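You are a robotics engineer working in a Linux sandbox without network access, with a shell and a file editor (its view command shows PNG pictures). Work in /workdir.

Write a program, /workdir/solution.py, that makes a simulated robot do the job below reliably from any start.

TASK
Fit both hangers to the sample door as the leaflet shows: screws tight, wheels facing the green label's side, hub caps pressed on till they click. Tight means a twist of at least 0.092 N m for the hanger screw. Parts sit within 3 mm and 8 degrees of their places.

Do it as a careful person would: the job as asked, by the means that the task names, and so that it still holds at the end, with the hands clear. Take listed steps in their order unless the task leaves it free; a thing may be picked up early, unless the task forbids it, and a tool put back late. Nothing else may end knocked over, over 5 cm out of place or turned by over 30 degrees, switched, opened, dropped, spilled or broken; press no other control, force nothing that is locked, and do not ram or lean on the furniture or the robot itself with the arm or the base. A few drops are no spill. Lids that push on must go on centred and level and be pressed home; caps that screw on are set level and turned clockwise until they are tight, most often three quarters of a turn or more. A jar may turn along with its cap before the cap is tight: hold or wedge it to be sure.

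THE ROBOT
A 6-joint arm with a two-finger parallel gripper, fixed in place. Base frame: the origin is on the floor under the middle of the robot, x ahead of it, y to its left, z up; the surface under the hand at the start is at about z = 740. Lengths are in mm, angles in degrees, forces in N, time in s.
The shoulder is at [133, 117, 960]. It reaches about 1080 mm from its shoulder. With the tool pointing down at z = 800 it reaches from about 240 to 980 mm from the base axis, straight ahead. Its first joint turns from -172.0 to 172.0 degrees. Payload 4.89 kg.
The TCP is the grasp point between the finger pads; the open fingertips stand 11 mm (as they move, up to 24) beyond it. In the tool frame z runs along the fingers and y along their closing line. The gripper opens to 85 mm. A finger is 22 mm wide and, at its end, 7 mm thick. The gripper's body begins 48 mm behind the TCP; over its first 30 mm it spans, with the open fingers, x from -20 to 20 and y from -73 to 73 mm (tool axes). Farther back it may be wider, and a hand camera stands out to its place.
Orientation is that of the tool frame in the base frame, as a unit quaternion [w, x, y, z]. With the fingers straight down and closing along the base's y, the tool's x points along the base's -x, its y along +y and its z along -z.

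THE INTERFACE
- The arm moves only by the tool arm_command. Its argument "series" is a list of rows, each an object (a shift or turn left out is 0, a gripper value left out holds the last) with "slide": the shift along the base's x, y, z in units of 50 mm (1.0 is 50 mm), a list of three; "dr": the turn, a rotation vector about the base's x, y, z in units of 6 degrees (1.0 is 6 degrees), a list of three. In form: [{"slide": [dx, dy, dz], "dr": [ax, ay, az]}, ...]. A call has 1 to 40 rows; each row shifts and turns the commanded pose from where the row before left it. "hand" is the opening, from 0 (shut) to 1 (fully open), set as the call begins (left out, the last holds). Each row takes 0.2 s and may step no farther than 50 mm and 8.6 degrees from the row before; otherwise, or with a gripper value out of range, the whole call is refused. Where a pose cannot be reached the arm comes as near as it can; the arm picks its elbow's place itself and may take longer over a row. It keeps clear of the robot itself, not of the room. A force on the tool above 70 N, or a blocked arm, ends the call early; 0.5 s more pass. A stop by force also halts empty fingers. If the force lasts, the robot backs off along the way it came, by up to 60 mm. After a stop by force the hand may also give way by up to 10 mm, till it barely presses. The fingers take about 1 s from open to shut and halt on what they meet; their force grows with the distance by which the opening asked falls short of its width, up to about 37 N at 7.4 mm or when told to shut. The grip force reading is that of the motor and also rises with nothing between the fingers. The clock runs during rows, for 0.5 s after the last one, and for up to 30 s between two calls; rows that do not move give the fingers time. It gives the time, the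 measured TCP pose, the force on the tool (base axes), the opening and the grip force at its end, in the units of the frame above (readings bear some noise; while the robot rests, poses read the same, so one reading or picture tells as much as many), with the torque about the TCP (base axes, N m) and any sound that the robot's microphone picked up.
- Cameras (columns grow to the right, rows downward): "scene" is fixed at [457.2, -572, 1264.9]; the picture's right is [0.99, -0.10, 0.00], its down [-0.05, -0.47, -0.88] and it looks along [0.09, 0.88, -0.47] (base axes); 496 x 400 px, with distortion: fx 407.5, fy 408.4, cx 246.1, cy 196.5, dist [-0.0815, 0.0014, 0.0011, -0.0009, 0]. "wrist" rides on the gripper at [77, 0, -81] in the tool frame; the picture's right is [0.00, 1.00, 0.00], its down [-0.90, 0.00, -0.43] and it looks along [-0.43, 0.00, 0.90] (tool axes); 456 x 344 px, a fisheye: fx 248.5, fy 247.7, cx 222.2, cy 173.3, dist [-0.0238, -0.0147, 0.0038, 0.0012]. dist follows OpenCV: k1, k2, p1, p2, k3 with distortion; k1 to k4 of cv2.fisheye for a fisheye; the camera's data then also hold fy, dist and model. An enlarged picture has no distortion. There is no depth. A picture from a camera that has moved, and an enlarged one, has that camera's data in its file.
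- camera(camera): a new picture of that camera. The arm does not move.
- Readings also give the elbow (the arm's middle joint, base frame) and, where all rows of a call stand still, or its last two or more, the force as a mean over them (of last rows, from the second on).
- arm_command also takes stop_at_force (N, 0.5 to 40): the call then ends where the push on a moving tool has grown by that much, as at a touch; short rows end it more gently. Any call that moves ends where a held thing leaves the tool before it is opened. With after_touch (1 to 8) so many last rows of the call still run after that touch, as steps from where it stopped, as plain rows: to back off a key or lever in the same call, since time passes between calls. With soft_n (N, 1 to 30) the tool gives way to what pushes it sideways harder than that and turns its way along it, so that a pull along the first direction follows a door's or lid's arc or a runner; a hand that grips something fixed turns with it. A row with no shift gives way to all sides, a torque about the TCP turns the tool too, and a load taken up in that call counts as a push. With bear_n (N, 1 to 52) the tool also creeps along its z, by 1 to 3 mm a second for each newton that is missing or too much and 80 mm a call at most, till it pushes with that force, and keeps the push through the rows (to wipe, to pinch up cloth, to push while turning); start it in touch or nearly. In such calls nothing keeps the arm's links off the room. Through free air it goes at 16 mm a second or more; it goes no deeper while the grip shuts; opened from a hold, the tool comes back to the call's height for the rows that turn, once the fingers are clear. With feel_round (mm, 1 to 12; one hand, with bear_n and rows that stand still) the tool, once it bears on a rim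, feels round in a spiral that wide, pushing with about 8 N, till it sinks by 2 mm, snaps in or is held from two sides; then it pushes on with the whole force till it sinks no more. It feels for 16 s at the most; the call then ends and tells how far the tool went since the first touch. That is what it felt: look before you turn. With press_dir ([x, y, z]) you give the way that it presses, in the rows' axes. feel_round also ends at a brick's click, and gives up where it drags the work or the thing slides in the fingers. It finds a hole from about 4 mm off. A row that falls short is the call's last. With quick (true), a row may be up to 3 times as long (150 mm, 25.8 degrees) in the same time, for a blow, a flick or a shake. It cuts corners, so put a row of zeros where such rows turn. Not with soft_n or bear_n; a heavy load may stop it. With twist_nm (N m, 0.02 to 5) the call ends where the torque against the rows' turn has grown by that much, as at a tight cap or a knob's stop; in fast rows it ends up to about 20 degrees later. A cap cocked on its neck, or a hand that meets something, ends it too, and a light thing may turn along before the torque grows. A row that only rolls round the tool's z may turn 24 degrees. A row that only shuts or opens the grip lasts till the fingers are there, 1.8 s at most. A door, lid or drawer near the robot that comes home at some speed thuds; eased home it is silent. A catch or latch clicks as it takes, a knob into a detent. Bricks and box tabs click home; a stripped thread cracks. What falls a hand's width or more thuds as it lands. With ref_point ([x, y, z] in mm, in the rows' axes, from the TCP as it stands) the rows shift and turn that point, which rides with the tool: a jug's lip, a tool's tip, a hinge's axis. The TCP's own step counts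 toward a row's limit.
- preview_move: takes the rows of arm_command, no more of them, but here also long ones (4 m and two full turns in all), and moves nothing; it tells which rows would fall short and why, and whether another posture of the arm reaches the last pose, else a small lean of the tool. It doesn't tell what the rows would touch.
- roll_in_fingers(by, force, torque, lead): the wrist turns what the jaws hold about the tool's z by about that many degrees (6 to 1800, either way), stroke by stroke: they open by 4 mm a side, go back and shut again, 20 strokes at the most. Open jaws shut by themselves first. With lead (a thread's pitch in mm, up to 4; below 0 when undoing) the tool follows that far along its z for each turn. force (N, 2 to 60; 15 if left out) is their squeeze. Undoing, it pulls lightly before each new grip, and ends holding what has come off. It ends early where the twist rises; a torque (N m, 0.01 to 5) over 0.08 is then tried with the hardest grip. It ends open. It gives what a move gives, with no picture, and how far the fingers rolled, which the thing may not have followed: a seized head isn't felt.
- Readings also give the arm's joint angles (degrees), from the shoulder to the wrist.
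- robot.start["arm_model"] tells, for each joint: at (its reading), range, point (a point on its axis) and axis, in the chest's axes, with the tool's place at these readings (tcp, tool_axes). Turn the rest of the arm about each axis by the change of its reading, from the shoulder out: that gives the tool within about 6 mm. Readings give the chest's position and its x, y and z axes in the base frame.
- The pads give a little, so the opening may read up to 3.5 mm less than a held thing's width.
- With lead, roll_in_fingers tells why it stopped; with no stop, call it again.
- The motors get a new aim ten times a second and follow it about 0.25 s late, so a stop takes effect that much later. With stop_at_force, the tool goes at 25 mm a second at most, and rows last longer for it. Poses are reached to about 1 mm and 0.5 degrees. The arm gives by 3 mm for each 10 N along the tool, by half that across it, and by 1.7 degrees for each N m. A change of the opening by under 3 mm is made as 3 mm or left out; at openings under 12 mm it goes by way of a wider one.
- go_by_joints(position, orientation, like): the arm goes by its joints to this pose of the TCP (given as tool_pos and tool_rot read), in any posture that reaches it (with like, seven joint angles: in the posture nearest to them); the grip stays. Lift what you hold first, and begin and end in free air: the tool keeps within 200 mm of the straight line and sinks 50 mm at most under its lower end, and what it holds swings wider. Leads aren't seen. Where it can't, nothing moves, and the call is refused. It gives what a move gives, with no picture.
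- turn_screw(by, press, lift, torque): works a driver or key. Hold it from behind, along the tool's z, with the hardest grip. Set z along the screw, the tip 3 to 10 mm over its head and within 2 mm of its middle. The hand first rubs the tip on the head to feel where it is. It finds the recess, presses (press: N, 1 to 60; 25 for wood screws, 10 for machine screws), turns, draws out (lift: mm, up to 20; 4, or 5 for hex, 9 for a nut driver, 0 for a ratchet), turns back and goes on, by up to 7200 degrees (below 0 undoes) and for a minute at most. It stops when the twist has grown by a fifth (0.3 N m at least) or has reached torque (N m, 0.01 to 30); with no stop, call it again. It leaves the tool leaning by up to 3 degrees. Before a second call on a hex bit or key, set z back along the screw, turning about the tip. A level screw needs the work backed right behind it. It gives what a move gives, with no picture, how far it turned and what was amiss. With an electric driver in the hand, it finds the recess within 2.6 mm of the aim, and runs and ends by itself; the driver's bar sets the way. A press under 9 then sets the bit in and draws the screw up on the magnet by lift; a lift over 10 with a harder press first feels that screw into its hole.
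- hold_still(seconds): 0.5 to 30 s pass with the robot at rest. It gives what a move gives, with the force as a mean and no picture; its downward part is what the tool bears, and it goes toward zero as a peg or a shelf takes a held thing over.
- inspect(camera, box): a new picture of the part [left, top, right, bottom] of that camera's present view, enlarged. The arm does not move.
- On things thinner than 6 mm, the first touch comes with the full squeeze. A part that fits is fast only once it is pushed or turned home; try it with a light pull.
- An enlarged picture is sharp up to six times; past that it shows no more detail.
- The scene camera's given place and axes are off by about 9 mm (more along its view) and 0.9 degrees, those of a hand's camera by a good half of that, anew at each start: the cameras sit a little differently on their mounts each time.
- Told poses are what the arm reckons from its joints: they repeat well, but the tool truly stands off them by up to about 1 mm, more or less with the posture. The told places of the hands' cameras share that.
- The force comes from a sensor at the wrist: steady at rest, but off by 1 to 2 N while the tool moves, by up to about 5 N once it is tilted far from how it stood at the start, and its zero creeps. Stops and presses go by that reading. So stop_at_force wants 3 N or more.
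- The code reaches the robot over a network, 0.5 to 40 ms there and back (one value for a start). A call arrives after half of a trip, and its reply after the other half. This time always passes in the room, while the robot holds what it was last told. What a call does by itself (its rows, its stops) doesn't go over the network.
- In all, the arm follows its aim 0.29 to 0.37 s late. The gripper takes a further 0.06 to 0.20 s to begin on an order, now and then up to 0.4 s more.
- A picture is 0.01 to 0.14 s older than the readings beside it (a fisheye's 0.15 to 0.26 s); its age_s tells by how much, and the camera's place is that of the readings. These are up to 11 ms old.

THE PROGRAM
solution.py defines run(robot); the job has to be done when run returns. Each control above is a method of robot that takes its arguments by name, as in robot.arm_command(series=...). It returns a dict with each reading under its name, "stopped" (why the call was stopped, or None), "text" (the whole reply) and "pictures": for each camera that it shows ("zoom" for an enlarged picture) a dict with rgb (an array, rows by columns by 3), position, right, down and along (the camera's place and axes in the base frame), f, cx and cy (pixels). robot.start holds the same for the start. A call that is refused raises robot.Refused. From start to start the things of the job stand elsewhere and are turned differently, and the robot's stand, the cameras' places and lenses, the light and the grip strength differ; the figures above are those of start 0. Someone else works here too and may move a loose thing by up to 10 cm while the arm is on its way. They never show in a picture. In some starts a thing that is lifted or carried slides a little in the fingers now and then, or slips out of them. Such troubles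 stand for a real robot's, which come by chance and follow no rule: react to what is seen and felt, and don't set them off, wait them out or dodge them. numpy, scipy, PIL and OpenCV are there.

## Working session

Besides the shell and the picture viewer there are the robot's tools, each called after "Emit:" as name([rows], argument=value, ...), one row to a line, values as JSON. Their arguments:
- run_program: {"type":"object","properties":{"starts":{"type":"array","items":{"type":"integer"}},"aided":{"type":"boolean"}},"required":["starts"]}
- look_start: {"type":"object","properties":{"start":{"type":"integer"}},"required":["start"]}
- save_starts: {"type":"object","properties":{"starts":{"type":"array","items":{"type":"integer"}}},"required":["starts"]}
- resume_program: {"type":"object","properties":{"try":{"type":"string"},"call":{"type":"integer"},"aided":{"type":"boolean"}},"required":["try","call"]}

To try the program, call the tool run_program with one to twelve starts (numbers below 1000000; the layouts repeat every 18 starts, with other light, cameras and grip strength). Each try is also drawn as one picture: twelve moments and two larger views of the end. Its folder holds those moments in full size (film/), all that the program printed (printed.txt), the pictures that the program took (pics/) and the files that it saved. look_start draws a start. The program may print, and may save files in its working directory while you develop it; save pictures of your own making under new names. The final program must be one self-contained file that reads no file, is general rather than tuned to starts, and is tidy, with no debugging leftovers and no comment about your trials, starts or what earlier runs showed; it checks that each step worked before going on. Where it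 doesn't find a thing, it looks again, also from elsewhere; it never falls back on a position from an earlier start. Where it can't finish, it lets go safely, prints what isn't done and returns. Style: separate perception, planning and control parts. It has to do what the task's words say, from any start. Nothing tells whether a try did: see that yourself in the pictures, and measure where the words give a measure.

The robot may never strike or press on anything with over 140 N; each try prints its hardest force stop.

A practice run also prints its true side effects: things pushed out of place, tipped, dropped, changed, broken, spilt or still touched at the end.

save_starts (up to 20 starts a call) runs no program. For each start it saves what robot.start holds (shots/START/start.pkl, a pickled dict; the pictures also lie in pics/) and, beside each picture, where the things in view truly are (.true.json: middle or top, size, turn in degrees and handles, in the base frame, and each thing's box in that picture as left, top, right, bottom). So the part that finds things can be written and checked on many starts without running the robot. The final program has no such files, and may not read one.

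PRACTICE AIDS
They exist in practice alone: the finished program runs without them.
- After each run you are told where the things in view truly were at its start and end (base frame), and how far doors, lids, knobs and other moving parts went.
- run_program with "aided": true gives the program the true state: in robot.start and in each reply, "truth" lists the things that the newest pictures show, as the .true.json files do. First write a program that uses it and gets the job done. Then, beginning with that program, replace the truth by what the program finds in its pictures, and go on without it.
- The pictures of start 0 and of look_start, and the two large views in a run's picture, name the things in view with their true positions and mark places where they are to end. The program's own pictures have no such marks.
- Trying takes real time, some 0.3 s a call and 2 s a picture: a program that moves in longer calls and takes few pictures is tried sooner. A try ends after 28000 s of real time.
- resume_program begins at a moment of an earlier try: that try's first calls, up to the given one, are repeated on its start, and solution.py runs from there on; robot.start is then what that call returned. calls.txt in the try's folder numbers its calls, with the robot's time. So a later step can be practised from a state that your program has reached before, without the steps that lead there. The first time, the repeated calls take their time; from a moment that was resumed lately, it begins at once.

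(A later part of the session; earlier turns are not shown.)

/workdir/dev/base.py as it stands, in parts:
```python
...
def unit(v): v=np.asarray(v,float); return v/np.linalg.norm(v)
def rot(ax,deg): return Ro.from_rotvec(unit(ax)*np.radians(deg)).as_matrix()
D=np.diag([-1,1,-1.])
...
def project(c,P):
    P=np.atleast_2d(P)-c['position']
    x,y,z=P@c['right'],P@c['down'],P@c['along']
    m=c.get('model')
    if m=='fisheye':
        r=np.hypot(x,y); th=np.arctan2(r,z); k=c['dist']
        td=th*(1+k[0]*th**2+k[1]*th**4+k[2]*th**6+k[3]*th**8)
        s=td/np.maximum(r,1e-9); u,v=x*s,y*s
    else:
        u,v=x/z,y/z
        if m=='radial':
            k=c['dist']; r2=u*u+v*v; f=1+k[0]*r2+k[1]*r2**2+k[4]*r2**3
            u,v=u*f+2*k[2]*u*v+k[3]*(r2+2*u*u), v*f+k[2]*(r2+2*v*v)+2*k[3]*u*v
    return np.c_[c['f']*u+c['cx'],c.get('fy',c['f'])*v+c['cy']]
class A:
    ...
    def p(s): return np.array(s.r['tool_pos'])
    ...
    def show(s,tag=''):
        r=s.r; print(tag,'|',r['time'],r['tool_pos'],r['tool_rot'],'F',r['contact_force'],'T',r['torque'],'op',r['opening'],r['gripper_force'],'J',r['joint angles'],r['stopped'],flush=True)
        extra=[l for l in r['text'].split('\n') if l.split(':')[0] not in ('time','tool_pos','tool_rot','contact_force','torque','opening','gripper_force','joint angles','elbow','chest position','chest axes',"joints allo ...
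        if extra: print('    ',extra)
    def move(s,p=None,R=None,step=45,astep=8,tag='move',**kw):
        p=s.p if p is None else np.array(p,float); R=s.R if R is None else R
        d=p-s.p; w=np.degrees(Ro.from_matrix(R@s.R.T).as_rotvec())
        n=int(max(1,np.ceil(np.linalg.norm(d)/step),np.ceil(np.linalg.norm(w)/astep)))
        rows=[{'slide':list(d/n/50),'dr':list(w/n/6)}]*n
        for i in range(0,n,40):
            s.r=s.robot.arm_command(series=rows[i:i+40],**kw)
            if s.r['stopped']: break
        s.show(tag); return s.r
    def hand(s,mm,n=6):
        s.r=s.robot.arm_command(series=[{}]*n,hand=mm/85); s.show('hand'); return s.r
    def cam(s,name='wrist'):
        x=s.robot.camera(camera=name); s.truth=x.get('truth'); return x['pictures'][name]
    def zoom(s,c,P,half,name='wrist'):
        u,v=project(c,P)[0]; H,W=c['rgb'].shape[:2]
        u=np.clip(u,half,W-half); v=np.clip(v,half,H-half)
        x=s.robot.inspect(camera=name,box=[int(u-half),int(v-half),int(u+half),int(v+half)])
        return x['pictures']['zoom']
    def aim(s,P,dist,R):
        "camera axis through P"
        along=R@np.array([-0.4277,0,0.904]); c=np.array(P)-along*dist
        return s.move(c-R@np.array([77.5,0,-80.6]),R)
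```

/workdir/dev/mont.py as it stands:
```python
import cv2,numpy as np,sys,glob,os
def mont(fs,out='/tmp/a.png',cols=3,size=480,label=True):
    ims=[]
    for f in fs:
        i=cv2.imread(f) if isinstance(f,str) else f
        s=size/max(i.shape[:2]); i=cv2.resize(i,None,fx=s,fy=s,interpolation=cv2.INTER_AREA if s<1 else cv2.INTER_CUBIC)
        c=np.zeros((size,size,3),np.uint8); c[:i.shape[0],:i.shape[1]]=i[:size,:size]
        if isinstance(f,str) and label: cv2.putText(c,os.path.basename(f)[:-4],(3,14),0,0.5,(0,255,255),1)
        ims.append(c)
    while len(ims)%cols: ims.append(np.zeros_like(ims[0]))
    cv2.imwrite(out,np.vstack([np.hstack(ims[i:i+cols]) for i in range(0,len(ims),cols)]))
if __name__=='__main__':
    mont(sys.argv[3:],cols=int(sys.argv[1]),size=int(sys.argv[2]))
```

View /tmp/b.png

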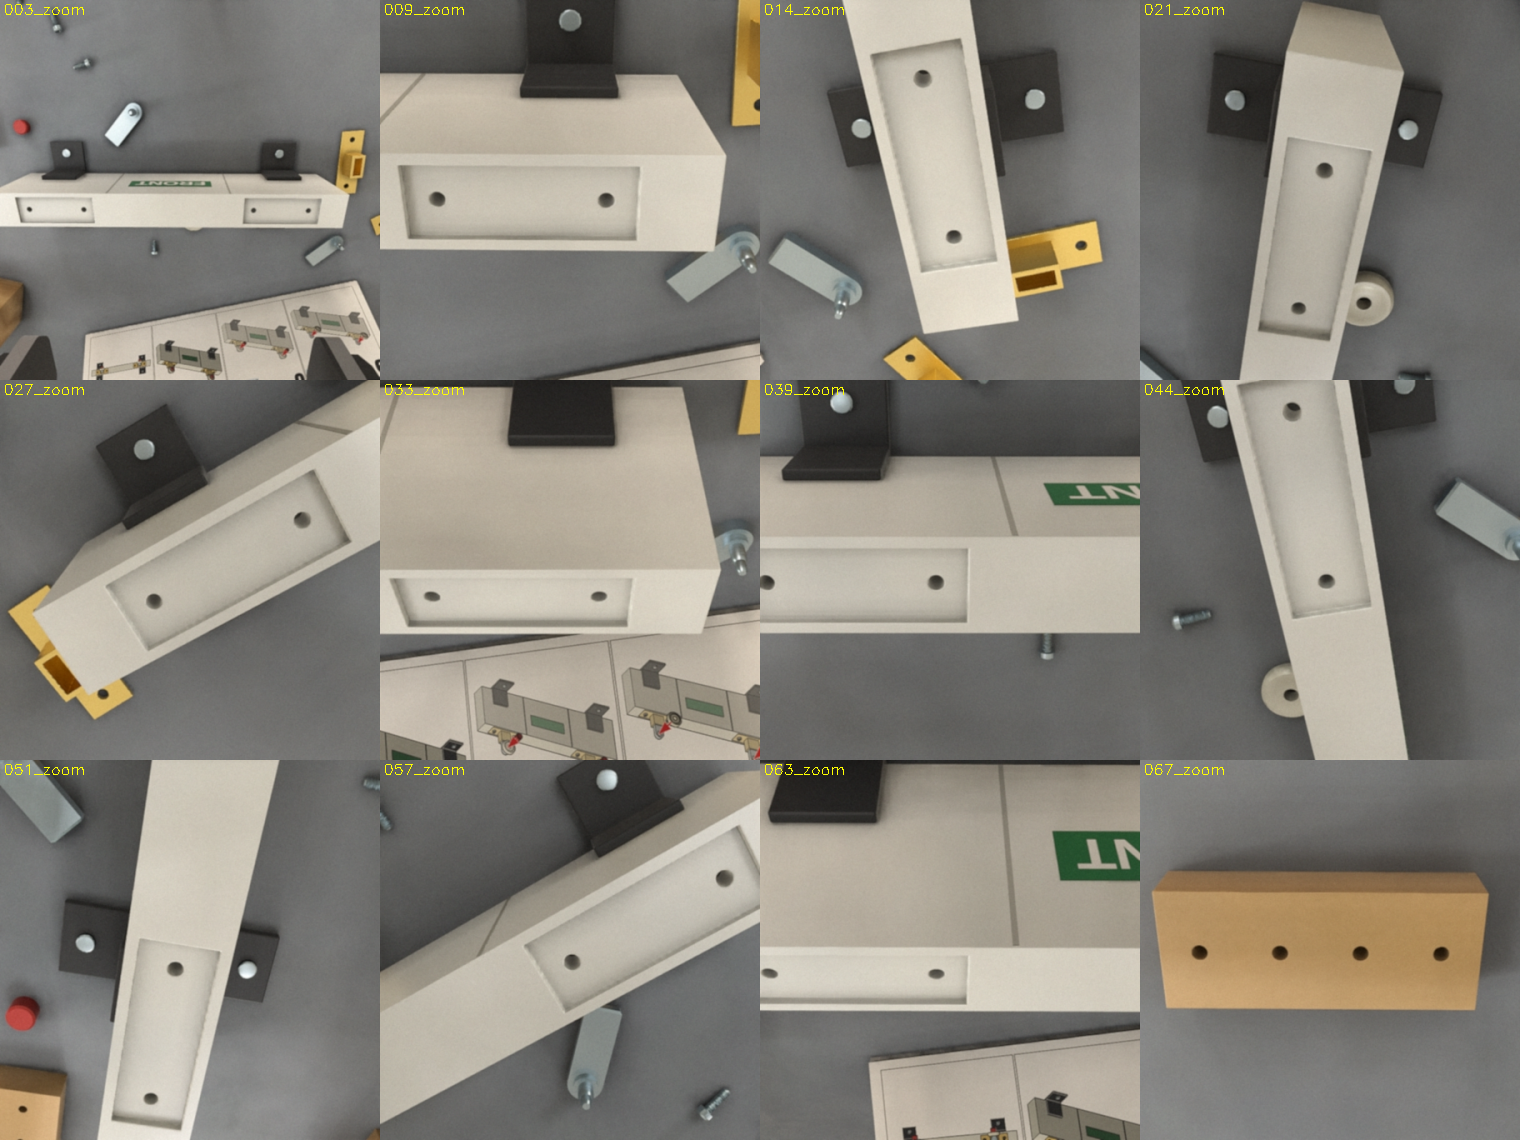

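View /tmp/a.png

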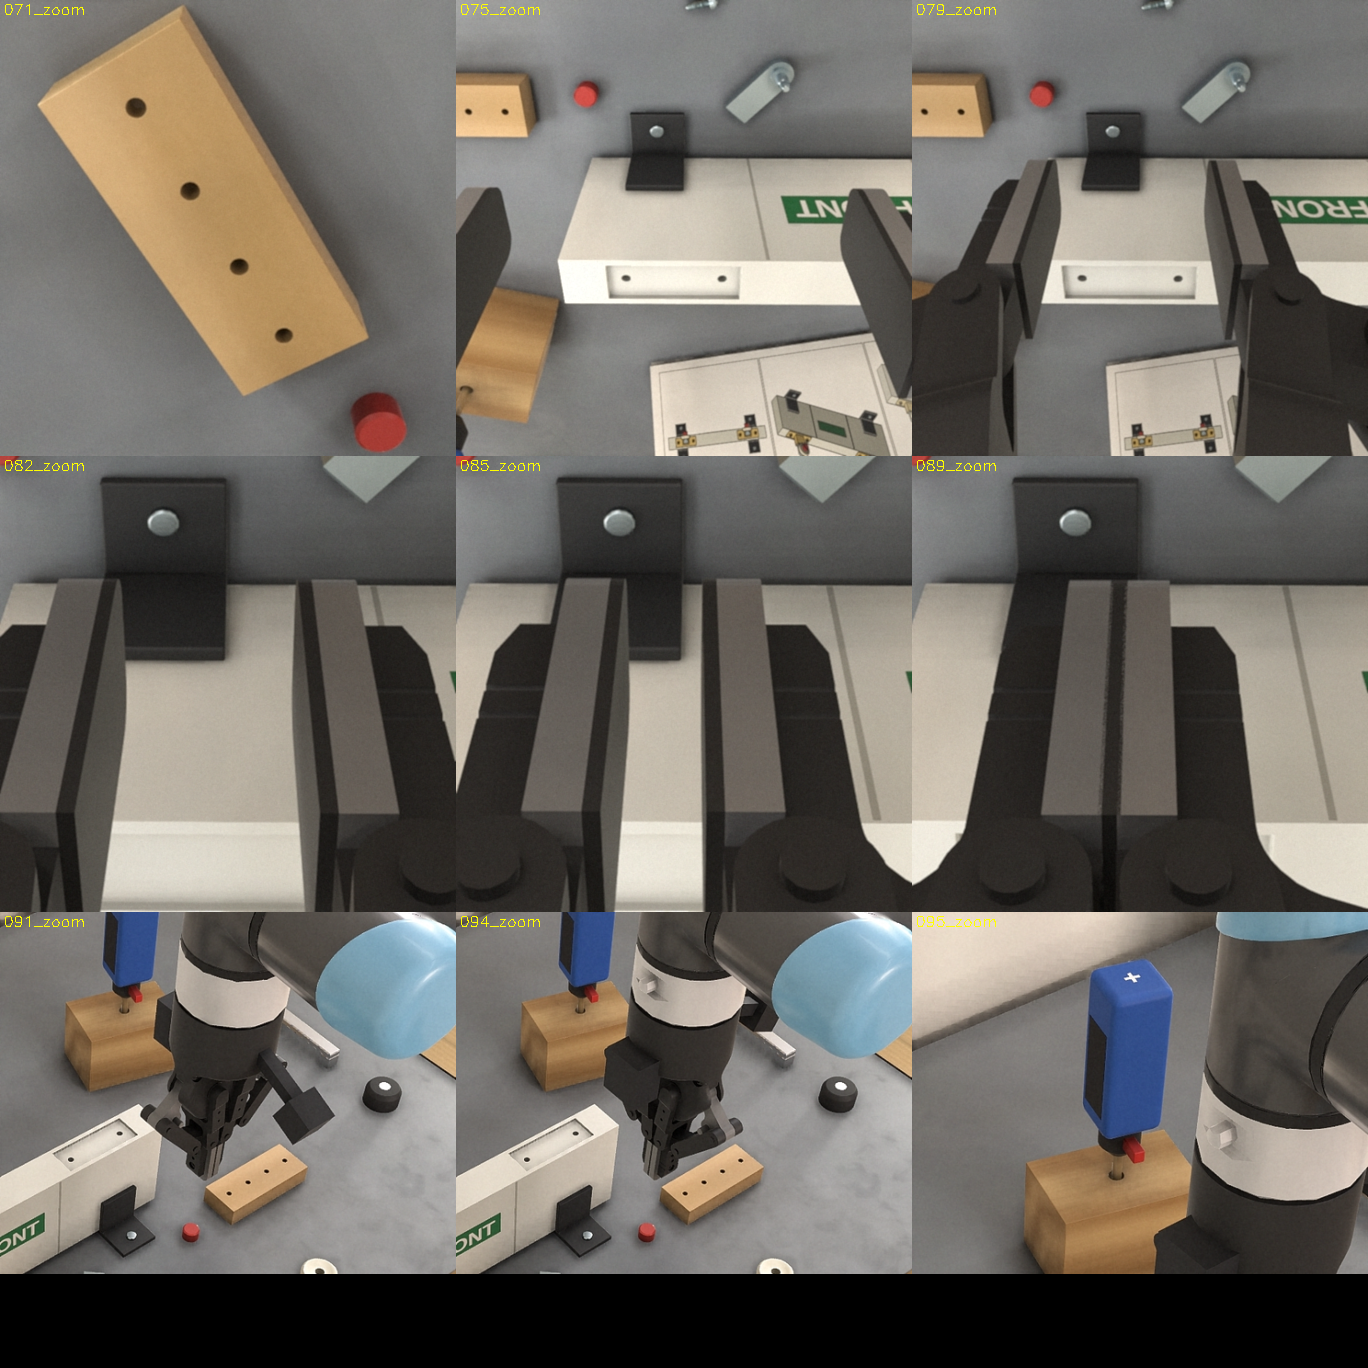

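```bash
cd /workdir; cat > dev/off.py <<'E'
import json,glob,os,sys
sys.path.insert(0,'/workdir/dev')
from base import *
from mont import mont
def load(f):
    c=json.load(open(f[:-4]+'.json'))
    for k in ('position','right','down','along'): c[k]=np.array(c[k])
    c['rgb']=cv2.imread(f)[:,:,::-1].copy(); c['file']=f
    return c
def ray(c,uv):
    uv=np.atleast_2d(uv).astype(float)
    d=((uv[:,0]-c['cx'])/c['f'])[:,None]*c['right']+((uv[:,1]-c['cy'])/c['f'])[:,None]*c['down']+c['along']
    return d
def onz(c,uv,z):
    d=ray(c,uv); return c['position']+d*((z-c['position'][2])/d[:,2])[:,None]
def corr(c,x):
    c=dict(c); M=np.c_[c['right'],c['down'],c['along']]
    c['position']=c['position']+M@x[:3]; M=M@Ro.from_rotvec(np.radians(x[3:6])).as_matrix()
    c['right'],c['down'],c['along']=M.T
    return c
E
cat > dev/ba1.py <<'E'
from off import *
from scipy.optimize import least_squares
from scipy.ndimage import map_coordinates
fs=sorted(glob.glob('/workdir/runs/005_start2/pics/*zoom.png'))[1:13]
obs=[]
for f in fs:
    c=load(f); g=cv2.GaussianBlur(c['rgb'][:,:,0].astype(np.float32),(0,0),1)
    bg=cv2.medianBlur(c['rgb'][:,:,0].copy(),61).astype(np.float32)
    m=((g<0.72*bg)&(bg>150)).astype(np.uint8)
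    for k in cv2.findContours(m,cv2.RETR_EXTERNAL,cv2.CHAIN_APPROX_NONE)[0]:
        if 100<cv2.contourArea(k)<700 and len(k)>10:
            (u,v),(a,b),t=cv2.fitEllipse(k)
            if min(a,b)/max(a,b)<0.55 or abs(cv2.contourArea(k)/(np.pi*a*b/4)-1)>0.05: continue
            P=onz(c,[u,v],827 if f<fs[10] else 760)[0]
            obs.append((c,np.array([u,v]),P)); print(f[-12:],np.round([u,v,a,b],1),P.round(1), round(max(a,b)*np.linalg.norm(P-c['position'])/c['f'],2))
pts=[];idx=[]
for c,uv,P in obs:
    for i,q in enumerate(pts):
        if np.linalg.norm(q-P)<(22 if P[2]>800 else 12): idx.append(i);break
    else: pts.append(P); idx.append(len(pts)-1)
keep=[i for i in range(len(pts)) if idx.count(i)>1]
O=[(o,keep.index(i)) for o,i in zip(obs,idx) if i in keep]
def res(x):
    Q=x[6:].reshape(-1,3)
    return np.concatenate([project(corr(o[0],x),Q[i])[0]-o[1] for o,i in O])
s=least_squares(res,np.r_[np.zeros(6),np.array([pts[i] for i in keep]).ravel()],loss='soft_l1')
print(s.x[:6].round(3)); print(s.x[6:].reshape(-1,3).round(2)); 
for (o,i),r in zip(O,res(s.x).reshape(-1,2)): print(o[0]['file'][-12:],i,(r*210/o[0]['f']).round(2))
print(np.sqrt(np.diag(np.linalg.inv(s.jac.T@s.jac))).round(2))
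np.save('/tmp/cal2.npy',s.x[:6])
E
cd dev; python3 ba1.py; cat ../runs/005_start2/pics/00[89]*.json
```

```text
009_zoom.png [270.8 239.6  16.8  17.4] [592.9 352.5 827. ] 5.31
009_zoom.png [ 68.6 238.3  15.9  17.9] [592.6 290.9 827. ] 5.6
014_zoom.png [384.9 294.1  10.5  13.3] [543.1 372.4 827. ] 4.35
014_zoom.png [232.2 283.4  15.1  17.2] [590.  360.1 827. ] 5.44
014_zoom.png [194.9  93.3  17.9  19.4] [590.  298.7 827. ] 5.5
021_zoom.png [190.  369.3  13.2  16.2] [583.6 285.3 827. ] 5.55
021_zoom.png [268.4 363.6  14.   17.2] [609.1 292.  827. ] 5.87
021_zoom.png [221.1 203.9  17.8  18.6] [584.  346.5 827. ] 5.56
027_zoom.png [123.  376.4  11.5  12.6] [561.7 394.9 827. ] 4.19
027_zoom.png [184.9 264.8  15.9  17.1] [584.2 358.4 827. ] 5.29
027_zoom.png [362.  167.4  16.8  18.5] [584.1 297.3 827. ] 5.61
033_zoom.png [262.4 259.   10.3  17.6] [605.1 350.6 827. ] 5.63
033_zoom.png [ 62.1 259.1  10.2  18.2] [604.9 286.7 827. ] 5.96
039_zoom.png [210.6 242.2  16.4  17.6] [592.8 119.6 827. ] 5.34
039_zoom.png [  7.7 242.3  16.4  17.9] [592.8  57.9 827. ] 5.7
044_zoom.png [180.6 377.4  13.8  17.2] [613.5 177.1 827. ] 5.91
044_zoom.png [223.3 240.7  15.7  17.9] [590.5 129.4 827. ] 5.42
044_zoom.png [182.4  37.   18.5  21.5] [590.5  67.9 827. ] 5.96
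051_zoom.png [180.6 405.8  12.9  15.8] [583.1  54.1 827. ] 5.63
051_zoom.png [210.  250.2  16.3  18.3] [583.5 115.3 827. ] 5.65
057_zoom.png [230.3 241.6  16.7  18.1] [583.6 127.3 827. ] 5.5
057_zoom.png [412.8 141.6  18.8  19.7] [583.4  65.8 827. ] 6.01
063_zoom.png [211.2 256.   10.4  17.5] [603.4 119.2 827. ] 5.55
067_zoom.png [360.8 232.1  16.4  18.3] [520.5 -25.4 760. ] 4.88
067_zoom.png [264.1 231.5  16.7  18.3] [520.4 -50.8 760. ] 4.8
067_zoom.png [167.7 230.9  16.5  18.3] [520.3 -76.1 760. ] 4.81
067_zoom.png [ 71.2 230.3  16.2  18.6] [ 520.2 -101.5  760. ] 5.0
071_zoom.png [283.3 334.9  14.   17. ] [522.7 -24.1 760. ] 4.83
071_zoom.png [238.8 266.   15.7  17.6] [522.7 -49.3 760. ] 4.73
071_zoom.png [189.9 190.5  17.4  18.5] [522.7 -74.5 760. ] 4.76
071_zoom.png [135.5 107.1  18.8  19.9] [522.9 -99.9 760. ] 4.97
[ 2.031 -3.395  1.156 -1.146  0.238 -1.105]
[[585.81 352.76 842.35]
 [586.89 296.32 842.24]
 [585.85 122.89 842.32]
 [586.94  66.43 843.11]
 [519.46 -23.12 761.96]
 [519.98 -48.06 761.7 ]
 [520.46 -73.04 761.55]
 [520.96 -98.1  761.49]]
009_zoom.png 0 [-1.69 -0.01]
009_zoom.png 1 [-1.65  0.09]
014_zoom.png 0 [-0.12  0.01]
014_zoom.png 1 [-0.28  0.24]
021_zoom.png 1 [ 0.29 -0.39]
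021_zoom.png 1 [-23.18   1.32]
021_zoom.png 0 [-0.07  0.01]
027_zoom.png 0 [-0.07  0.07]
027_zoom.png 1 [0.15 0.08]
033_zoom.png 0 [ 0.37 -0.03]
033_zoom.png 1 [ 0.77 -0.47]
039_zoom.png 2 [-0.01 -0.26]
039_zoom.png 3 [-0.09  0.05]
044_zoom.png 2 [ 0.45 -0.21]
044_zoom.png 3 [ 0.39 -0.05]
051_zoom.png 3 [0.38 0.03]
051_zoom.png 2 [ 0.14 -0.01]
057_zoom.png 2 [-0.17 -0.12]
057_zoom.png 3 [-0.09 -0.  ]
063_zoom.png 2 [0.01 0.61]
067_zoom.png 4 [0.01 0.03]
067_zoom.png 5 [-0.   -0.01]
067_zoom.png 6 [-0.02 -0.04]
067_zoom.png 7 [-0.   -0.01]
071_zoom.png 4 [ 0.01 -0.03]
071_zoom.png 5 [-0.    0.01]
071_zoom.png 6 [-0.02  0.04]
071_zoom.png 7 [-0.    0.01]
[ 3.73  1.55 27.65  0.44  1.07  2.05  0.89  1.65  1.57  1.51  5.84  1.8
  0.42  0.35  1.61  2.09  7.85  1.67  1.53  5.02  1.14  0.59  1.53  1.08
  0.64  2.01  1.07  1.59  5.51  1.12]
{"position": [499.6, 340.3, 1019.4], "right": [-0.0004, 1.0, -0.0043], "down": [0.9024, 0.0022, 0.4307], "along": [0.4307, -0.0037, -0.9024], "f": 248.5, "cx": 222.2, "cy": 173.3, "fy": 247.7, "dist": [-0.0238, -0.0147, 0.0038, 0.0012], "model": "fisheye", "age_s": 0.21}{"position": [499.6, 340.3, 1019.4], "right": [-0.0004, 1.0, -0.004], "down": [0.9024, 0.0021, 0.4308], "along": [0.4308, -0.0034, -0.9024], "f": 702.3, "cx": 228.4, "cy": 235.2, "age_s": 0.197}
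```

```bash
cd /workdir; cat > dev/e3.py <<'E'
def run(robot):
    a=A(robot)
    def pr(t): 
        r=a.r; w=np.degrees(Ro.from_matrix(a.R@D.T).as_rotvec()); print(t,r['time'],r['tool_pos'],w.round(2),r['contact_force'])
    a.move([560,230,1000],D); pr('mv')
    for i in range(3): a.r=robot.hold_still(seconds=0.5); pr('hold')
    for d in ([.2,0,0],[.2,0,0],[.2,0,0],[-.2,0,0],[-.2,0,0],[-.2,0,0],[0,.5,0],[0,.5,0],[0,-.5,0],[0,-.5,0],[0,0,-.5],[0,0,-.5],[0,0,1],[0,0,0],[0,0,0],[0,20,0],[0,0,0],[0,-20,0],[0,0,0],[20,0,0],[-20,0,0],[0,0,0]):
        a.r=robot.arm_command(series=[{'slide':[x/50 for x in d]}]); pr(d)
    for d in ([0,0,.2],[0,0,.2],[0,0,-.2],[0,.2,0],[0,.2,0],[0,-.2,0],[0,-.2,0]):
        a.r=robot.arm_command(series=[{'dr':[x/6 for x in d]}]); pr(('r',d))
    for P in ([586,325,842],[586,95,842],[520,-60,760]):
        for yaw,tilt in ((0,0),(80,0),(-80,0),(150,10),(0,-25),(0,20)):
            if P[2]<800 and yaw not in (0,-80): continue
            R=rot(Z,yaw)@rot(Y,tilt)@D
            a.move([a.p[0],a.p[1],980],rot(Z,yaw/2)@D)
            a.aim(P,190,R); c=a.cam() 
            if yaw==0 and tilt==0: a.zoom(c,P,70)
            a.r=robot.hold_still(seconds=0.7); a.zoom(c,P,70)
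E
cat dev/base.py dev/e3.py | sed 's/s.show(tag); return/return/' > solution.py
```

```text
(no output)
```

Emit:
run_program(starts=[2])

```text
start 2: the program ran to its end; ended at 119 s after 116 calls; force stops 0; side effects: none; picture: runs/006_start2/film.png
truly, at the start (base frame, mm): hanger bracket middle [555.0, 429.0, 753.0], turned 4.0 degrees; axle post middle [670.0, 418.0, 755.0], turned 43.0 degrees; nylon wheel middle [405.0, -31.0, 745.0], turned 131.0 degrees; hanger bracket middle [620.0, 513.0, 753.0], turned -60.0 degrees; axle post middle [509.0, 154.0, 755.0], turned 47.0 degrees; hanger screw middle [384.0, 55.0, 743.0], turned 45.0 degrees; hanger screw middle [409.0, 87.0, 743.0], turned 139.0 degrees; hub cap middle [513.0, 31.0, 745.0], turned -68.0 degrees; hanger screw middle [449.0, 111.0, 744.0], turned -75.0 degrees; hub cap middle [376.0, 253.0, 745.0], turned -39.0 degrees; electric cross screwdriver middle [749.0, -76.0, 899.0], turned -105.0 degrees; screw block middle [520.0, -60.0, 750.0], turned -90.0 degrees; way bar (green end pushed in: it drives in; red: o middle [744.0, -74.0, 848.0], slid to 5.0 (shut -5.0, open 5.0); rubber door stop middle [535.0, -260.0, 750.0], turned -90.0 degrees; tool block middle [750.0, -76.0, 775.0], turned -105.0 degrees; pull handle middle [660.0, -260.0, 750.0], turned -2.0 degrees
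truly, at the end (base frame, mm): hanger bracket middle [555.0, 429.0, 753.0], turned 4.0 degrees; axle post middle [670.0, 418.0, 755.0], turned 43.0 degrees; nylon wheel middle [405.0, -31.0, 745.0], turned 131.0 degrees; hanger bracket middle [620.0, 513.0, 753.0], turned -60.0 degrees; axle post middle [509.0, 154.0, 755.0], turned 47.0 degrees; hanger screw middle [384.0, 55.0, 743.0], turned 45.0 degrees; hanger screw middle [409.0, 87.0, 743.0], turned 139.0 degrees; hub cap middle [513.0, 31.0, 745.0], turned -68.0 degrees; hanger screw middle [449.0, 111.0, 744.0], turned -75.0 degrees; hub cap middle [376.0, 253.0, 745.0], turned -39.0 degrees; screw block middle [520.0, -60.0, 750.0], turned -90.0 degrees; way bar (green end pushed in: it drives in; red: o middle [744.0, -74.0, 848.0], slid to 5.0 (shut -5.0, open 5.0); electric cross screwdriver middle [749.0, -76.0, 899.0], turned -105.0 degrees; tool block middle [750.0, -76.0, 775.0], turned -105.0 degrees; rubber door stop middle [535.0, -260.0, 750.0], turned -90.0 degrees; pull handle middle [660.0, -260.0, 750.0], turned -2.0 degrees
truly, parts that move: way bar (green end pushed in: it drives in; red: o slides from -5 (shut) to 5 (open) mm: 5 at the start, 5 to 5 on the way, 5 at the end; electric cross screwdriver shaft turns from 0 (shut) to 360 (open) degrees: -0 at the start, -0 to -0 on the way, -0 at the end
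mv 3.1 [560.0, 229.0, 1000.4] [0. 0. 0.] [-0.4, -0.4, 0.3]
hold 4.1 [560.0, 229.0, 1000.4] [0. 0. 0.] [0.1, -0.1, -0.1]
hold 5.1 [560.0, 229.0, 1000.4] [0. 0. 0.] [-0.3, -0.4, 0.4]
hold 6.1 [560.0, 229.0, 1000.4] [0. 0. 0.] [-0.3, -0.4, -0.1]
[0.2, 0, 0] 7.8 [559.8, 230.4, 1000.4] [0. 0. 0.] [-0.1, -0.4, 0.6]
[0.2, 0, 0] 8.6 [559.8, 230.2, 1000.4] [0. 0. 0.] [-0.3, -0.3, 0.6]
[0.2, 0, 0] 9.4 [560.7, 229.8, 1000.3] [0. 0. 0.] [-0.3, -0.5, 0.6]
[-0.2, 0, 0] 10.2 [560.7, 229.9, 1000.2] [0. 0. 0.] [-0.5, -0.5, 0.7]
[-0.2, 0, 0] 11.0 [559.8, 230.3, 1000.5] [0. 0. 0.] [-0.1, -0.3, 0.1]
[-0.2, 0, 0] 11.9 [559.8, 230.3, 1000.5] [0. 0. 0.] [-0.4, -0.4, 0.3]
[0, 0.5, 0] 12.7 [559.8, 230.3, 1000.6] [0. 0. 0.] [0.0, -0.3, 0.1]
[0, 0.5, 0] 13.5 [559.8, 230.3, 1000.5] [0. 0. 0.] [-0.3, -0.3, 0.3]
[0, -0.5, 0] 14.3 [559.8, 230.3, 1000.5] [0. 0. 0.] [-0.3, -0.3, 0.3]
[0, -0.5, 0] 15.1 [559.8, 230.3, 1000.5] [0. 0. 0.] [-0.2, 0.0, 0.3]
[0, 0, -0.5] 15.9 [559.8, 230.4, 999.4] [0. 0. 0.] [-0.5, -0.1, 0.7]
[0, 0, -0.5] 16.8 [559.8, 230.4, 999.4] [0. 0. 0.] [-0.2, -0.1, 0.5]
[0, 0, 1] 17.6 [559.9, 230.3, 1000.6] [0. 0. 0.] [0.0, -0.3, 0.5]
[0, 0, 0] 18.4 [559.9, 230.3, 1000.5] [0. 0. 0.] [-0.3, -0.1, 0.4]
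[0, 0, 0] 19.2 [559.9, 230.3, 1000.5] [0. 0. 0.] [0.0, -0.1, 0.4]
[0, 20, 0] 20.0 [559.6, 250.0, 1000.6] [-0.11  0.    0.  ] [-0.2, -0.2, 0.5]
[0, 0, 0] 20.8 [560.0, 250.3, 1000.6] [0. 0. 0.] [-0.2, -0.2, 0.5]
[0, -20, 0] 21.6 [559.7, 229.4, 1000.5] [0.11 0.   0.  ] [-0.2, 0.0, 0.1]
[0, 0, 0] 22.5 [559.7, 229.6, 1000.4] [0. 0. 0.] [0.3, 0.4, 0.2]
[20, 0, 0] 23.3 [579.4, 230.1, 999.8] [0.   0.11 0.  ] [0.1, 0.5, 0.0]
[-20, 0, 0] 24.1 [559.6, 229.6, 1000.5] [ 0.   -0.11  0.  ] [0.0, -0.5, 0.5]
[0, 0, 0] 24.9 [559.7, 229.5, 1000.5] [0. 0. 0.] [0.4, -0.3, 0.5]
('r', [0, 0, 0.2]) 25.7 [559.7, 229.5, 1000.5] [0. 0. 0.] [0.4, -0.4, 0.2]
('r', [0, 0, 0.2]) 26.5 [559.7, 229.5, 1000.5] [0.   0.   0.46] [-0.1, -0.6, 0.1]
('r', [0, 0, -0.2]) 27.4 [559.7, 229.5, 1000.5] [0.   0.   0.46] [0.0, -0.5, 0.1]
('r', [0, 0.2, 0]) 28.2 [559.7, 229.5, 1000.5] [0.   0.   0.46] [-0.1, -0.5, 0.4]
('r', [0, 0.2, 0]) 29.0 [559.8, 229.4, 1000.6] [0.34 0.34 0.  ] [0.0, 0.3, 0.3]
('r', [0, -0.2, 0]) 29.8 [559.8, 229.5, 1000.5] [0.34 0.34 0.  ] [0.3, 0.1, 0.4]
('r', [0, -0.2, 0]) 30.6 [559.8, 229.6, 1000.5] [0. 0. 0.] [0.0, 0.1, 0.3]
```

```bash
cd /workdir/dev; cat > ba1.py <<'E'
from off import *
from scipy.optimize import least_squares
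fs=sorted(glob.glob('/workdir/runs/006_start2/pics/*zoom.png'))
pts=np.array([[586,353,842],[586,297,842],[586,123,842],[586,67,842]]+[[520,-22.5-25*i,760] for i in range(4)],float)
O=[]
for f in fs:
    c=load(f); g=cv2.GaussianBlur(c['rgb'][:,:,0].astype(np.float32),(0,0),1)
    bg=cv2.medianBlur(c['rgb'][:,:,0].copy(),61).astype(np.float32)
    m=((g<0.8*bg)&(bg>150)).astype(np.uint8)
    for k in cv2.findContours(m,cv2.RETR_EXTERNAL,cv2.CHAIN_APPROX_NONE)[0]:
        if 100<cv2.contourArea(k)<900 and len(k)>10:
            (u,v),(a,b),t=cv2.fitEllipse(k)
            if min(a,b)/max(a,b)<0.55 or abs(cv2.contourArea(k)/(np.pi*a*b/4)-1)>0.05: continue
            d=np.linalg.norm(project(c,pts)-[u,v],axis=1); i=d.argmin()
            if d[i]<45: O.append((c,np.array([u,v]),i)); print(f[-12:],i,np.round([u,v,a,b],1), round(max(a,b)*np.linalg.norm(pts[i]-c['position'])/c['f'],2),c['position'])
def res(x):
    Q=x[6:].reshape(-1,3)
    return np.concatenate([project(corr(c,x),Q[i])[0]-uv for c,uv,i in O])
s=least_squares(res,np.r_[np.zeros(6),pts.ravel()],loss='soft_l1')
print(s.x[:6].round(3)); print(s.x[6:].reshape(-1,3).round(2)); 
for (c,uv,i),r in zip(O,res(s.x).reshape(-1,2)): print(c['file'][-12:],i,(r*190/c['f']).round(2))
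print(np.sqrt(np.diag(np.linalg.inv(s.jac.T@s.jac))).round(2))
np.save('/tmp/cal2.npy',s.x[:6])
E
python3 ba1.py
```

```text
043_zoom.png 0 [331.8 230.8  20.1  21.3] 5.34 [ 506.5  326.  1013.1]
043_zoom.png 1 [102.5 229.8  20.1  21.6] 5.42 [ 506.5  326.  1013.1]
045_zoom.png 0 [332.3 229.8  20.   21.1] 5.31 [ 506.5  325.7 1013.3]
045_zoom.png 1 [103.5 228.9  19.8  21.4] 5.4 [ 506.5  325.7 1013.3]
051_zoom.png 0 [236.8 323.8  17.   20.3] 5.43 [ 572.9  245.4 1013.5]
051_zoom.png 1 [196.5 120.1  22.   22.6] 5.34 [ 572.9  245.4 1013.5]
057_zoom.png 1 [200.6 324.5  17.6  19.8] 5.32 [ 573.4  405.2 1013.9]
057_zoom.png 0 [238.7 122.2  22.3  22.8] 5.43 [ 573.4  405.2 1013.9]
063_zoom.png 0 [120.2 282.2  19.7  20.7] 5.33 [ 630.2  300.5 1025. ]
063_zoom.png 1 [317.2 173.7  20.5  21.8] 5.42 [ 630.2  300.5 1025. ]
069_zoom.png 0 [332.9 229.9  13.8  21.5] 5.41 [441.4 325.1 963.9]
069_zoom.png 1 [103.7 229.8  13.7  21.8] 5.5 [441.4 325.1 963.9]
075_zoom.png 0 [329.5 233.4  20.7  21.6] 5.44 [ 570.9  325.1 1030.6]
075_zoom.png 1 [101.  232.7  19.5  22.1] 5.57 [ 570.9  325.1 1030.6]
079_zoom.png 2 [328.4 229.1  19.9  21.7] 5.47 [ 505.9   94.9 1013.6]
079_zoom.png 3 [ 99.3 228.9  19.9  21.8] 5.49 [ 505.9   94.9 1013.6]
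082_zoom.png 2 [331.7 228.8  19.9  21.5] 5.4 [ 506.3   95.9 1013.4]
082_zoom.png 3 [103.1 227.9  20.1  21.7] 5.47 [ 506.3   95.9 1013.4]
087_zoom.png 2 [234.5 324.8  16.9  20. ] 5.31 [ 573.8   16.3 1012.7]
087_zoom.png 3 [194.3 120.4  22.3  22.6] 5.33 [ 573.8   16.3 1012.7]
093_zoom.png 3 [200.  325.3  17.4  20.5] 5.49 [ 573.   174.4 1014.4]
093_zoom.png 2 [238.9 122.2  22.5  23. ] 5.47 [ 573.   174.4 1014.4]
099_zoom.png 2 [120.9 280.6  19.5  20.8] 5.35 [ 630.    69.9 1024.7]
099_zoom.png 3 [318.2 171.3  21.6  22.1] 5.46 [ 630.    69.9 1024.7]
105_zoom.png 2 [331.6 228.7  13.4  21.8] 5.48 [440.9  94.6 963. ]
105_zoom.png 3 [101.7 228.5  13.4  21.9] 5.5 [440.9  94.6 963. ]
111_zoom.png 2 [331.7 230.4  20.6  21.5] 5.4 [ 569.7   95.  1029.9]
111_zoom.png 3 [103.2 230.4  20.2  22. ] 5.54 [ 569.7   95.  1029.9]
115_zoom.png 7 [ 62.  235.5  17.8  20.9] 5.32 [439.4 -59.8 931.1]
115_zoom.png 5 [266.3 234.7  18.1  20.1] 5.04 [439.4 -59.8 931.1]
115_zoom.png 6 [164.3 235.1  18.3  20.2] 5.06 [439.4 -59.8 931.1]
115_zoom.png 4 [368.1 234.1  18.   20.4] 5.19 [439.4 -59.8 931.1]
118_zoom.png 6 [167.6 232.9  18.4  19.9] 4.97 [439.7 -59.3 931.3]
118_zoom.png 7 [ 65.5 233.1  18.   20.9] 5.31 [439.7 -59.3 931.3]
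118_zoom.png 4 [371.5 232.2  18.2  20.1] 5.11 [439.7 -59.3 931.3]
118_zoom.png 5 [269.6 232.4  18.1  20.2] 5.05 [439.7 -59.3 931.3]
123_zoom.png 7 [199.6 353.9  15.9  18.9] 5.19 [507.1  19.5 931.7]
123_zoom.png 6 [214.7 273.1  17.7  19.8] 5.09 [507.1  19.5 931.7]
123_zoom.png 5 [231.7 182.6  19.6  21.1] 5.15 [507.1  19.5 931.7]
123_zoom.png 4 [250.8  80.7  22.1  22.3] 5.22 [507.1  19.5 931.7]
129_zoom.png 4 [372.1 232.2  12.5  20.7] 5.25 [374.8 -59.4 881.8]
129_zoom.png 5 [270.  231.7  12.9  20.1] 5.02 [374.8 -59.4 881.8]
129_zoom.png 6 [168.  231.2  12.7  20.2] 5.05 [374.8 -59.4 881.8]
129_zoom.png 7 [ 66.  230.7  12.5  20.6] 5.26 [374.8 -59.4 881.8]
135_zoom.png 4 [372.1 236.4  20.   20.4] 5.18 [503.9 -59.2 948.3]
135_zoom.png 5 [270.  236.3  20.2  20.5] 5.12 [503.9 -59.2 948.3]
135_zoom.png 6 [167.7 236.3  20.1  20.2] 5.05 [503.9 -59.2 948.3]
135_zoom.png 7 [ 65.5 236.3  19.9  20.7] 5.27 [503.9 -59.2 948.3]
[ 3.097 -2.659  0.909 -0.738 -0.035 -0.439]
[[585.92 353.39 840.73]
 [586.18 296.32 840.82]
 [585.69 123.42 840.95]
 [585.92  66.45 841.18]
 [520.76 -21.83 759.02]
 [520.86 -47.31 759.09]
 [520.96 -72.81 759.18]
 [521.06 -98.3  759.26]]
043_zoom.png 0 [-0.03 -0.05]
043_zoom.png 1 [-0.03 -0.01]
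045_zoom.png 0 [-0.06  0.02]
045_zoom.png 1 [-0.12  0.06]
051_zoom.png 0 [-0.13  0.06]
051_zoom.png 1 [-0.14  0.1 ]
057_zoom.png 1 [ 0.13 -0.05]
057_zoom.png 0 [0.08 0.  ]
063_zoom.png 0 [-0.07  0.12]
063_zoom.png 1 [-0.02  0.14]
069_zoom.png 0 [-0.08 -0.05]
069_zoom.png 1 [-0.04 -0.1 ]
075_zoom.png 0 [ 0.02 -0.11]
075_zoom.png 1 [-0.03 -0.13]
079_zoom.png 2 [ 1.21 -0.09]
079_zoom.png 3 [ 1.34 -0.17]
082_zoom.png 2 [-0.01 -0.15]
082_zoom.png 3 [-0.11 -0.1 ]
087_zoom.png 2 [ 0.03 -0.17]
087_zoom.png 3 [-0.02 -0.16]
093_zoom.png 3 [ 0.09 -0.02]
093_zoom.png 2 [0.08 0.06]
099_zoom.png 2 [-0.07  0.  ]
099_zoom.png 3 [-0.08  0.07]
105_zoom.png 2 [-0.05  0.2 ]
105_zoom.png 3 [0.04 0.28]
111_zoom.png 2 [-0.09  0.02]
111_zoom.png 3 [-0.25  0.03]
115_zoom.png 7 [ 0.84 -0.31]
115_zoom.png 5 [ 0.83 -0.35]
115_zoom.png 6 [ 0.82 -0.31]
115_zoom.png 4 [ 0.85 -0.31]
118_zoom.png 6 [-0.02  0.12]
118_zoom.png 7 [-0.01  0.17]
118_zoom.png 4 [-0.04  0.14]
118_zoom.png 5 [-0.03  0.17]
123_zoom.png 7 [0.   0.15]
123_zoom.png 6 [0.02 0.11]
123_zoom.png 5 [0.   0.09]
123_zoom.png 4 [0.   0.05]
129_zoom.png 4 [-0.21 -0.01]
129_zoom.png 5 [-0.17 -0.02]
129_zoom.png 6 [-0.17 -0.01]
129_zoom.png 7 [-0.13 -0.03]
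135_zoom.png 4 [0.01 0.05]
135_zoom.png 5 [0.01 0.05]
135_zoom.png 6 [0.   0.05]
135_zoom.png 7 [-0.02  0.05]
[ 1.74  1.53 16.86  0.45  0.53  0.97  0.53  2.5   0.34  0.53  2.59  0.35
  0.53  2.49  0.37  0.52  2.58  0.39  0.65  3.32  0.45  0.27  1.06  0.37
  0.29  1.23  0.37  0.67  3.49  0.45]
```

```bash
cd /workdir/dev; cat >> ba1.py <<'E'
O=[o for o in O if o[0]['file'][-12:-9] not in ('079','115','043')]
def res2(x):
    Q=x[6:].reshape(-1,3)
    return np.r_[res(x),50*(np.linalg.norm(Q[4]-Q[7])-75)]
s=least_squares(res2,s.x); print('scaled',s.x[:6].round(3)); print(s.x[6:].reshape(-1,3).round(2), res(s.x).std()); np.save('/workdir/dev/cal2.npy',s.x[:6])
E
python3 ba1.py | tail -9; cat >> off.py <<'E'
def rect(c,P,yaw,half,ppm=None,grid=5,n=500,ax=None):
    "picture of the plane through P"
    ex,ey=(rot(Z,yaw)[:,:2].T if ax is None else ax)
    t=(np.arange(n)+.5-n/2)*2*half/n
    Q=np.array(P)+t[None,:,None]*ex-t[:,None,None]*ey
    uv=project(c,Q.reshape(-1,3)).reshape(n,n,2).astype(np.float32)
    im=cv2.remap(c['rgb'][:,:,::-1].copy(),uv[...,0],uv[...,1],cv2.INTER_CUBIC); o=im.copy()
    if grid:
      for g in np.arange(-(half//grid)*grid,half+.1,grid):
        k=int(round(n/2+g*n/2/half-.5)); col=(0,0,255) if g==0 else (255,255,0)
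        cv2.line(o,(k,0),(k,n),col,1); cv2.line(o,(0,k),(n,k),col,1)
    return cv2.addWeighted(im,.7,o,.3,0)
E
cat > m1.py <<'E'
from off import *
cal=np.load('cal2.npy')
L=lambda r,n: corr(load(f'/workdir/runs/{r}_start2/pics/{n:03d}_zoom.png'),cal)
mont([rect(L('004',20),[555,429,743],4,40),rect(L('004',20),[555,429,767],4,20),rect(L('004',31),[509,154,746],47,40),
rect(L('004',48),[449,111,743.5],0,12.5,grid=2.5),rect(L('004',37),[405,-31,750],0,20),rect(L('006',75),[586,325,847],90,62.5)],cols=3,size=500)
E
python3 m1.py
```

```text
scaled [ 3.11  -2.466  4.534 -0.683 -0.065 -0.441]
[[585.95 352.83 840.7 ]
 [586.21 296.85 840.81]
 [585.71 122.92 840.88]
 [585.93  67.04 841.05]
 [520.7  -22.5  759.01]
 [520.79 -47.49 759.07]
 [520.89 -72.5  759.15]
 [520.99 -97.5  759.21]] 0.3434610911808464
```

View /tmp/a.png

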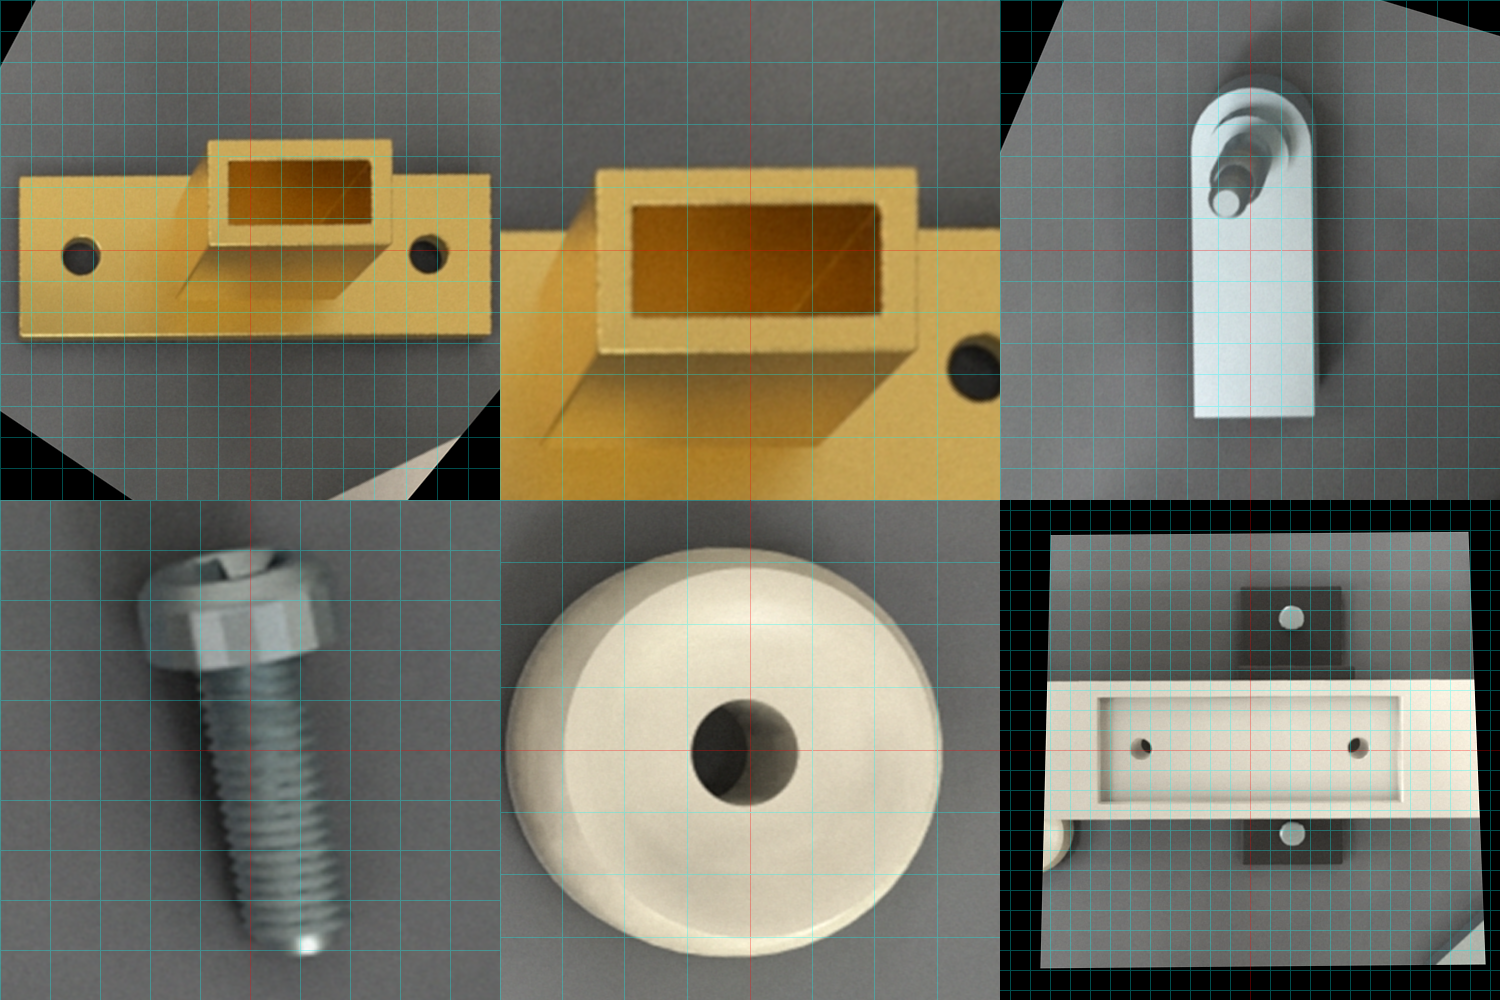

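```bash
cd /workdir; cat > dev/e4.py <<'E'
def run(robot):
    a=A(robot)
    def still(): a.r=robot.hold_still(seconds=0.5)
    sc=robot.start['pictures']['scene']
    p=np.array([450,-180,1030.])
    a.move(p,D)
    v=unit(p+[0,0,60]-sc['position']); x=unit(np.cross(v,Z)); z=np.cross(x,v)*-1
    z=unit(-Z+v*v[2]); y=v; R=np.c_[np.cross(y,z),y,z]
    for RR in (R,R@rot(Z,90)):
        a.move(p,RR)
        for op in (85,10):
            a.hand(op); still(); c=a.cam('scene'); a.show('g')
            a.zoom(c,a.p+a.R@[0,0,-60],120,'scene'); a.zoom(c,a.p+a.R@[0,0,0],45,'scene')
    a.move(p,D); a.hand(85)
    for P,yaw,tilt,h in (([582,323,750],0,0,50),([582,323,750],0,-35,50),([582,323,750],70,-30,50),([592,227,750],0,0,62),([592,227,750],0,-35,62),([592,227,750],70,-30,62),([497,-36,743],0,0,29),([497,-36,743],60,-30,29),([497,-36,743],-30,-35,29),([841,152,745],0,0,29),([841,152,745],60,-20,29),([649,615,745],0,0,35),([649,615,745],0,-35,35)):
        a.move([a.p[0],a.p[1],1000]); R=rot(Z,yaw)@rot(Y,tilt)@D
        al=R@np.array([-0.4277,0,0.904]); t=np.array(P)-al*(200 if tilt else 160)-R@np.array([77.5,0,-80.6])
        a.move([t[0],t[1],1000],R); a.move(t,R); still(); c=a.cam(); a.zoom(c,P,h)
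    a.move([a.p[0],a.p[1],1050]); a.move([600,100,1050],D)
    for yaw,tilt in ((0,-50),(-50,-50),(-20,10)):
        a.aim([856,-28,870],330,rot(Z,yaw)@rot(Y,tilt)@D); still(); c=a.cam(); a.zoom(c,[856,-28,870],100); a.zoom(c,[856,-28,830],35)
    for y in (-100,200,500):
        for x in (500,750):
            a.move([x,y,1130],rot(Y,15)@D); still(); a.cam()
E
cat dev/base.py dev/e4.py | sed 's/s.show(tag); return/return/' > solution.py
```

```text
(no output)
```

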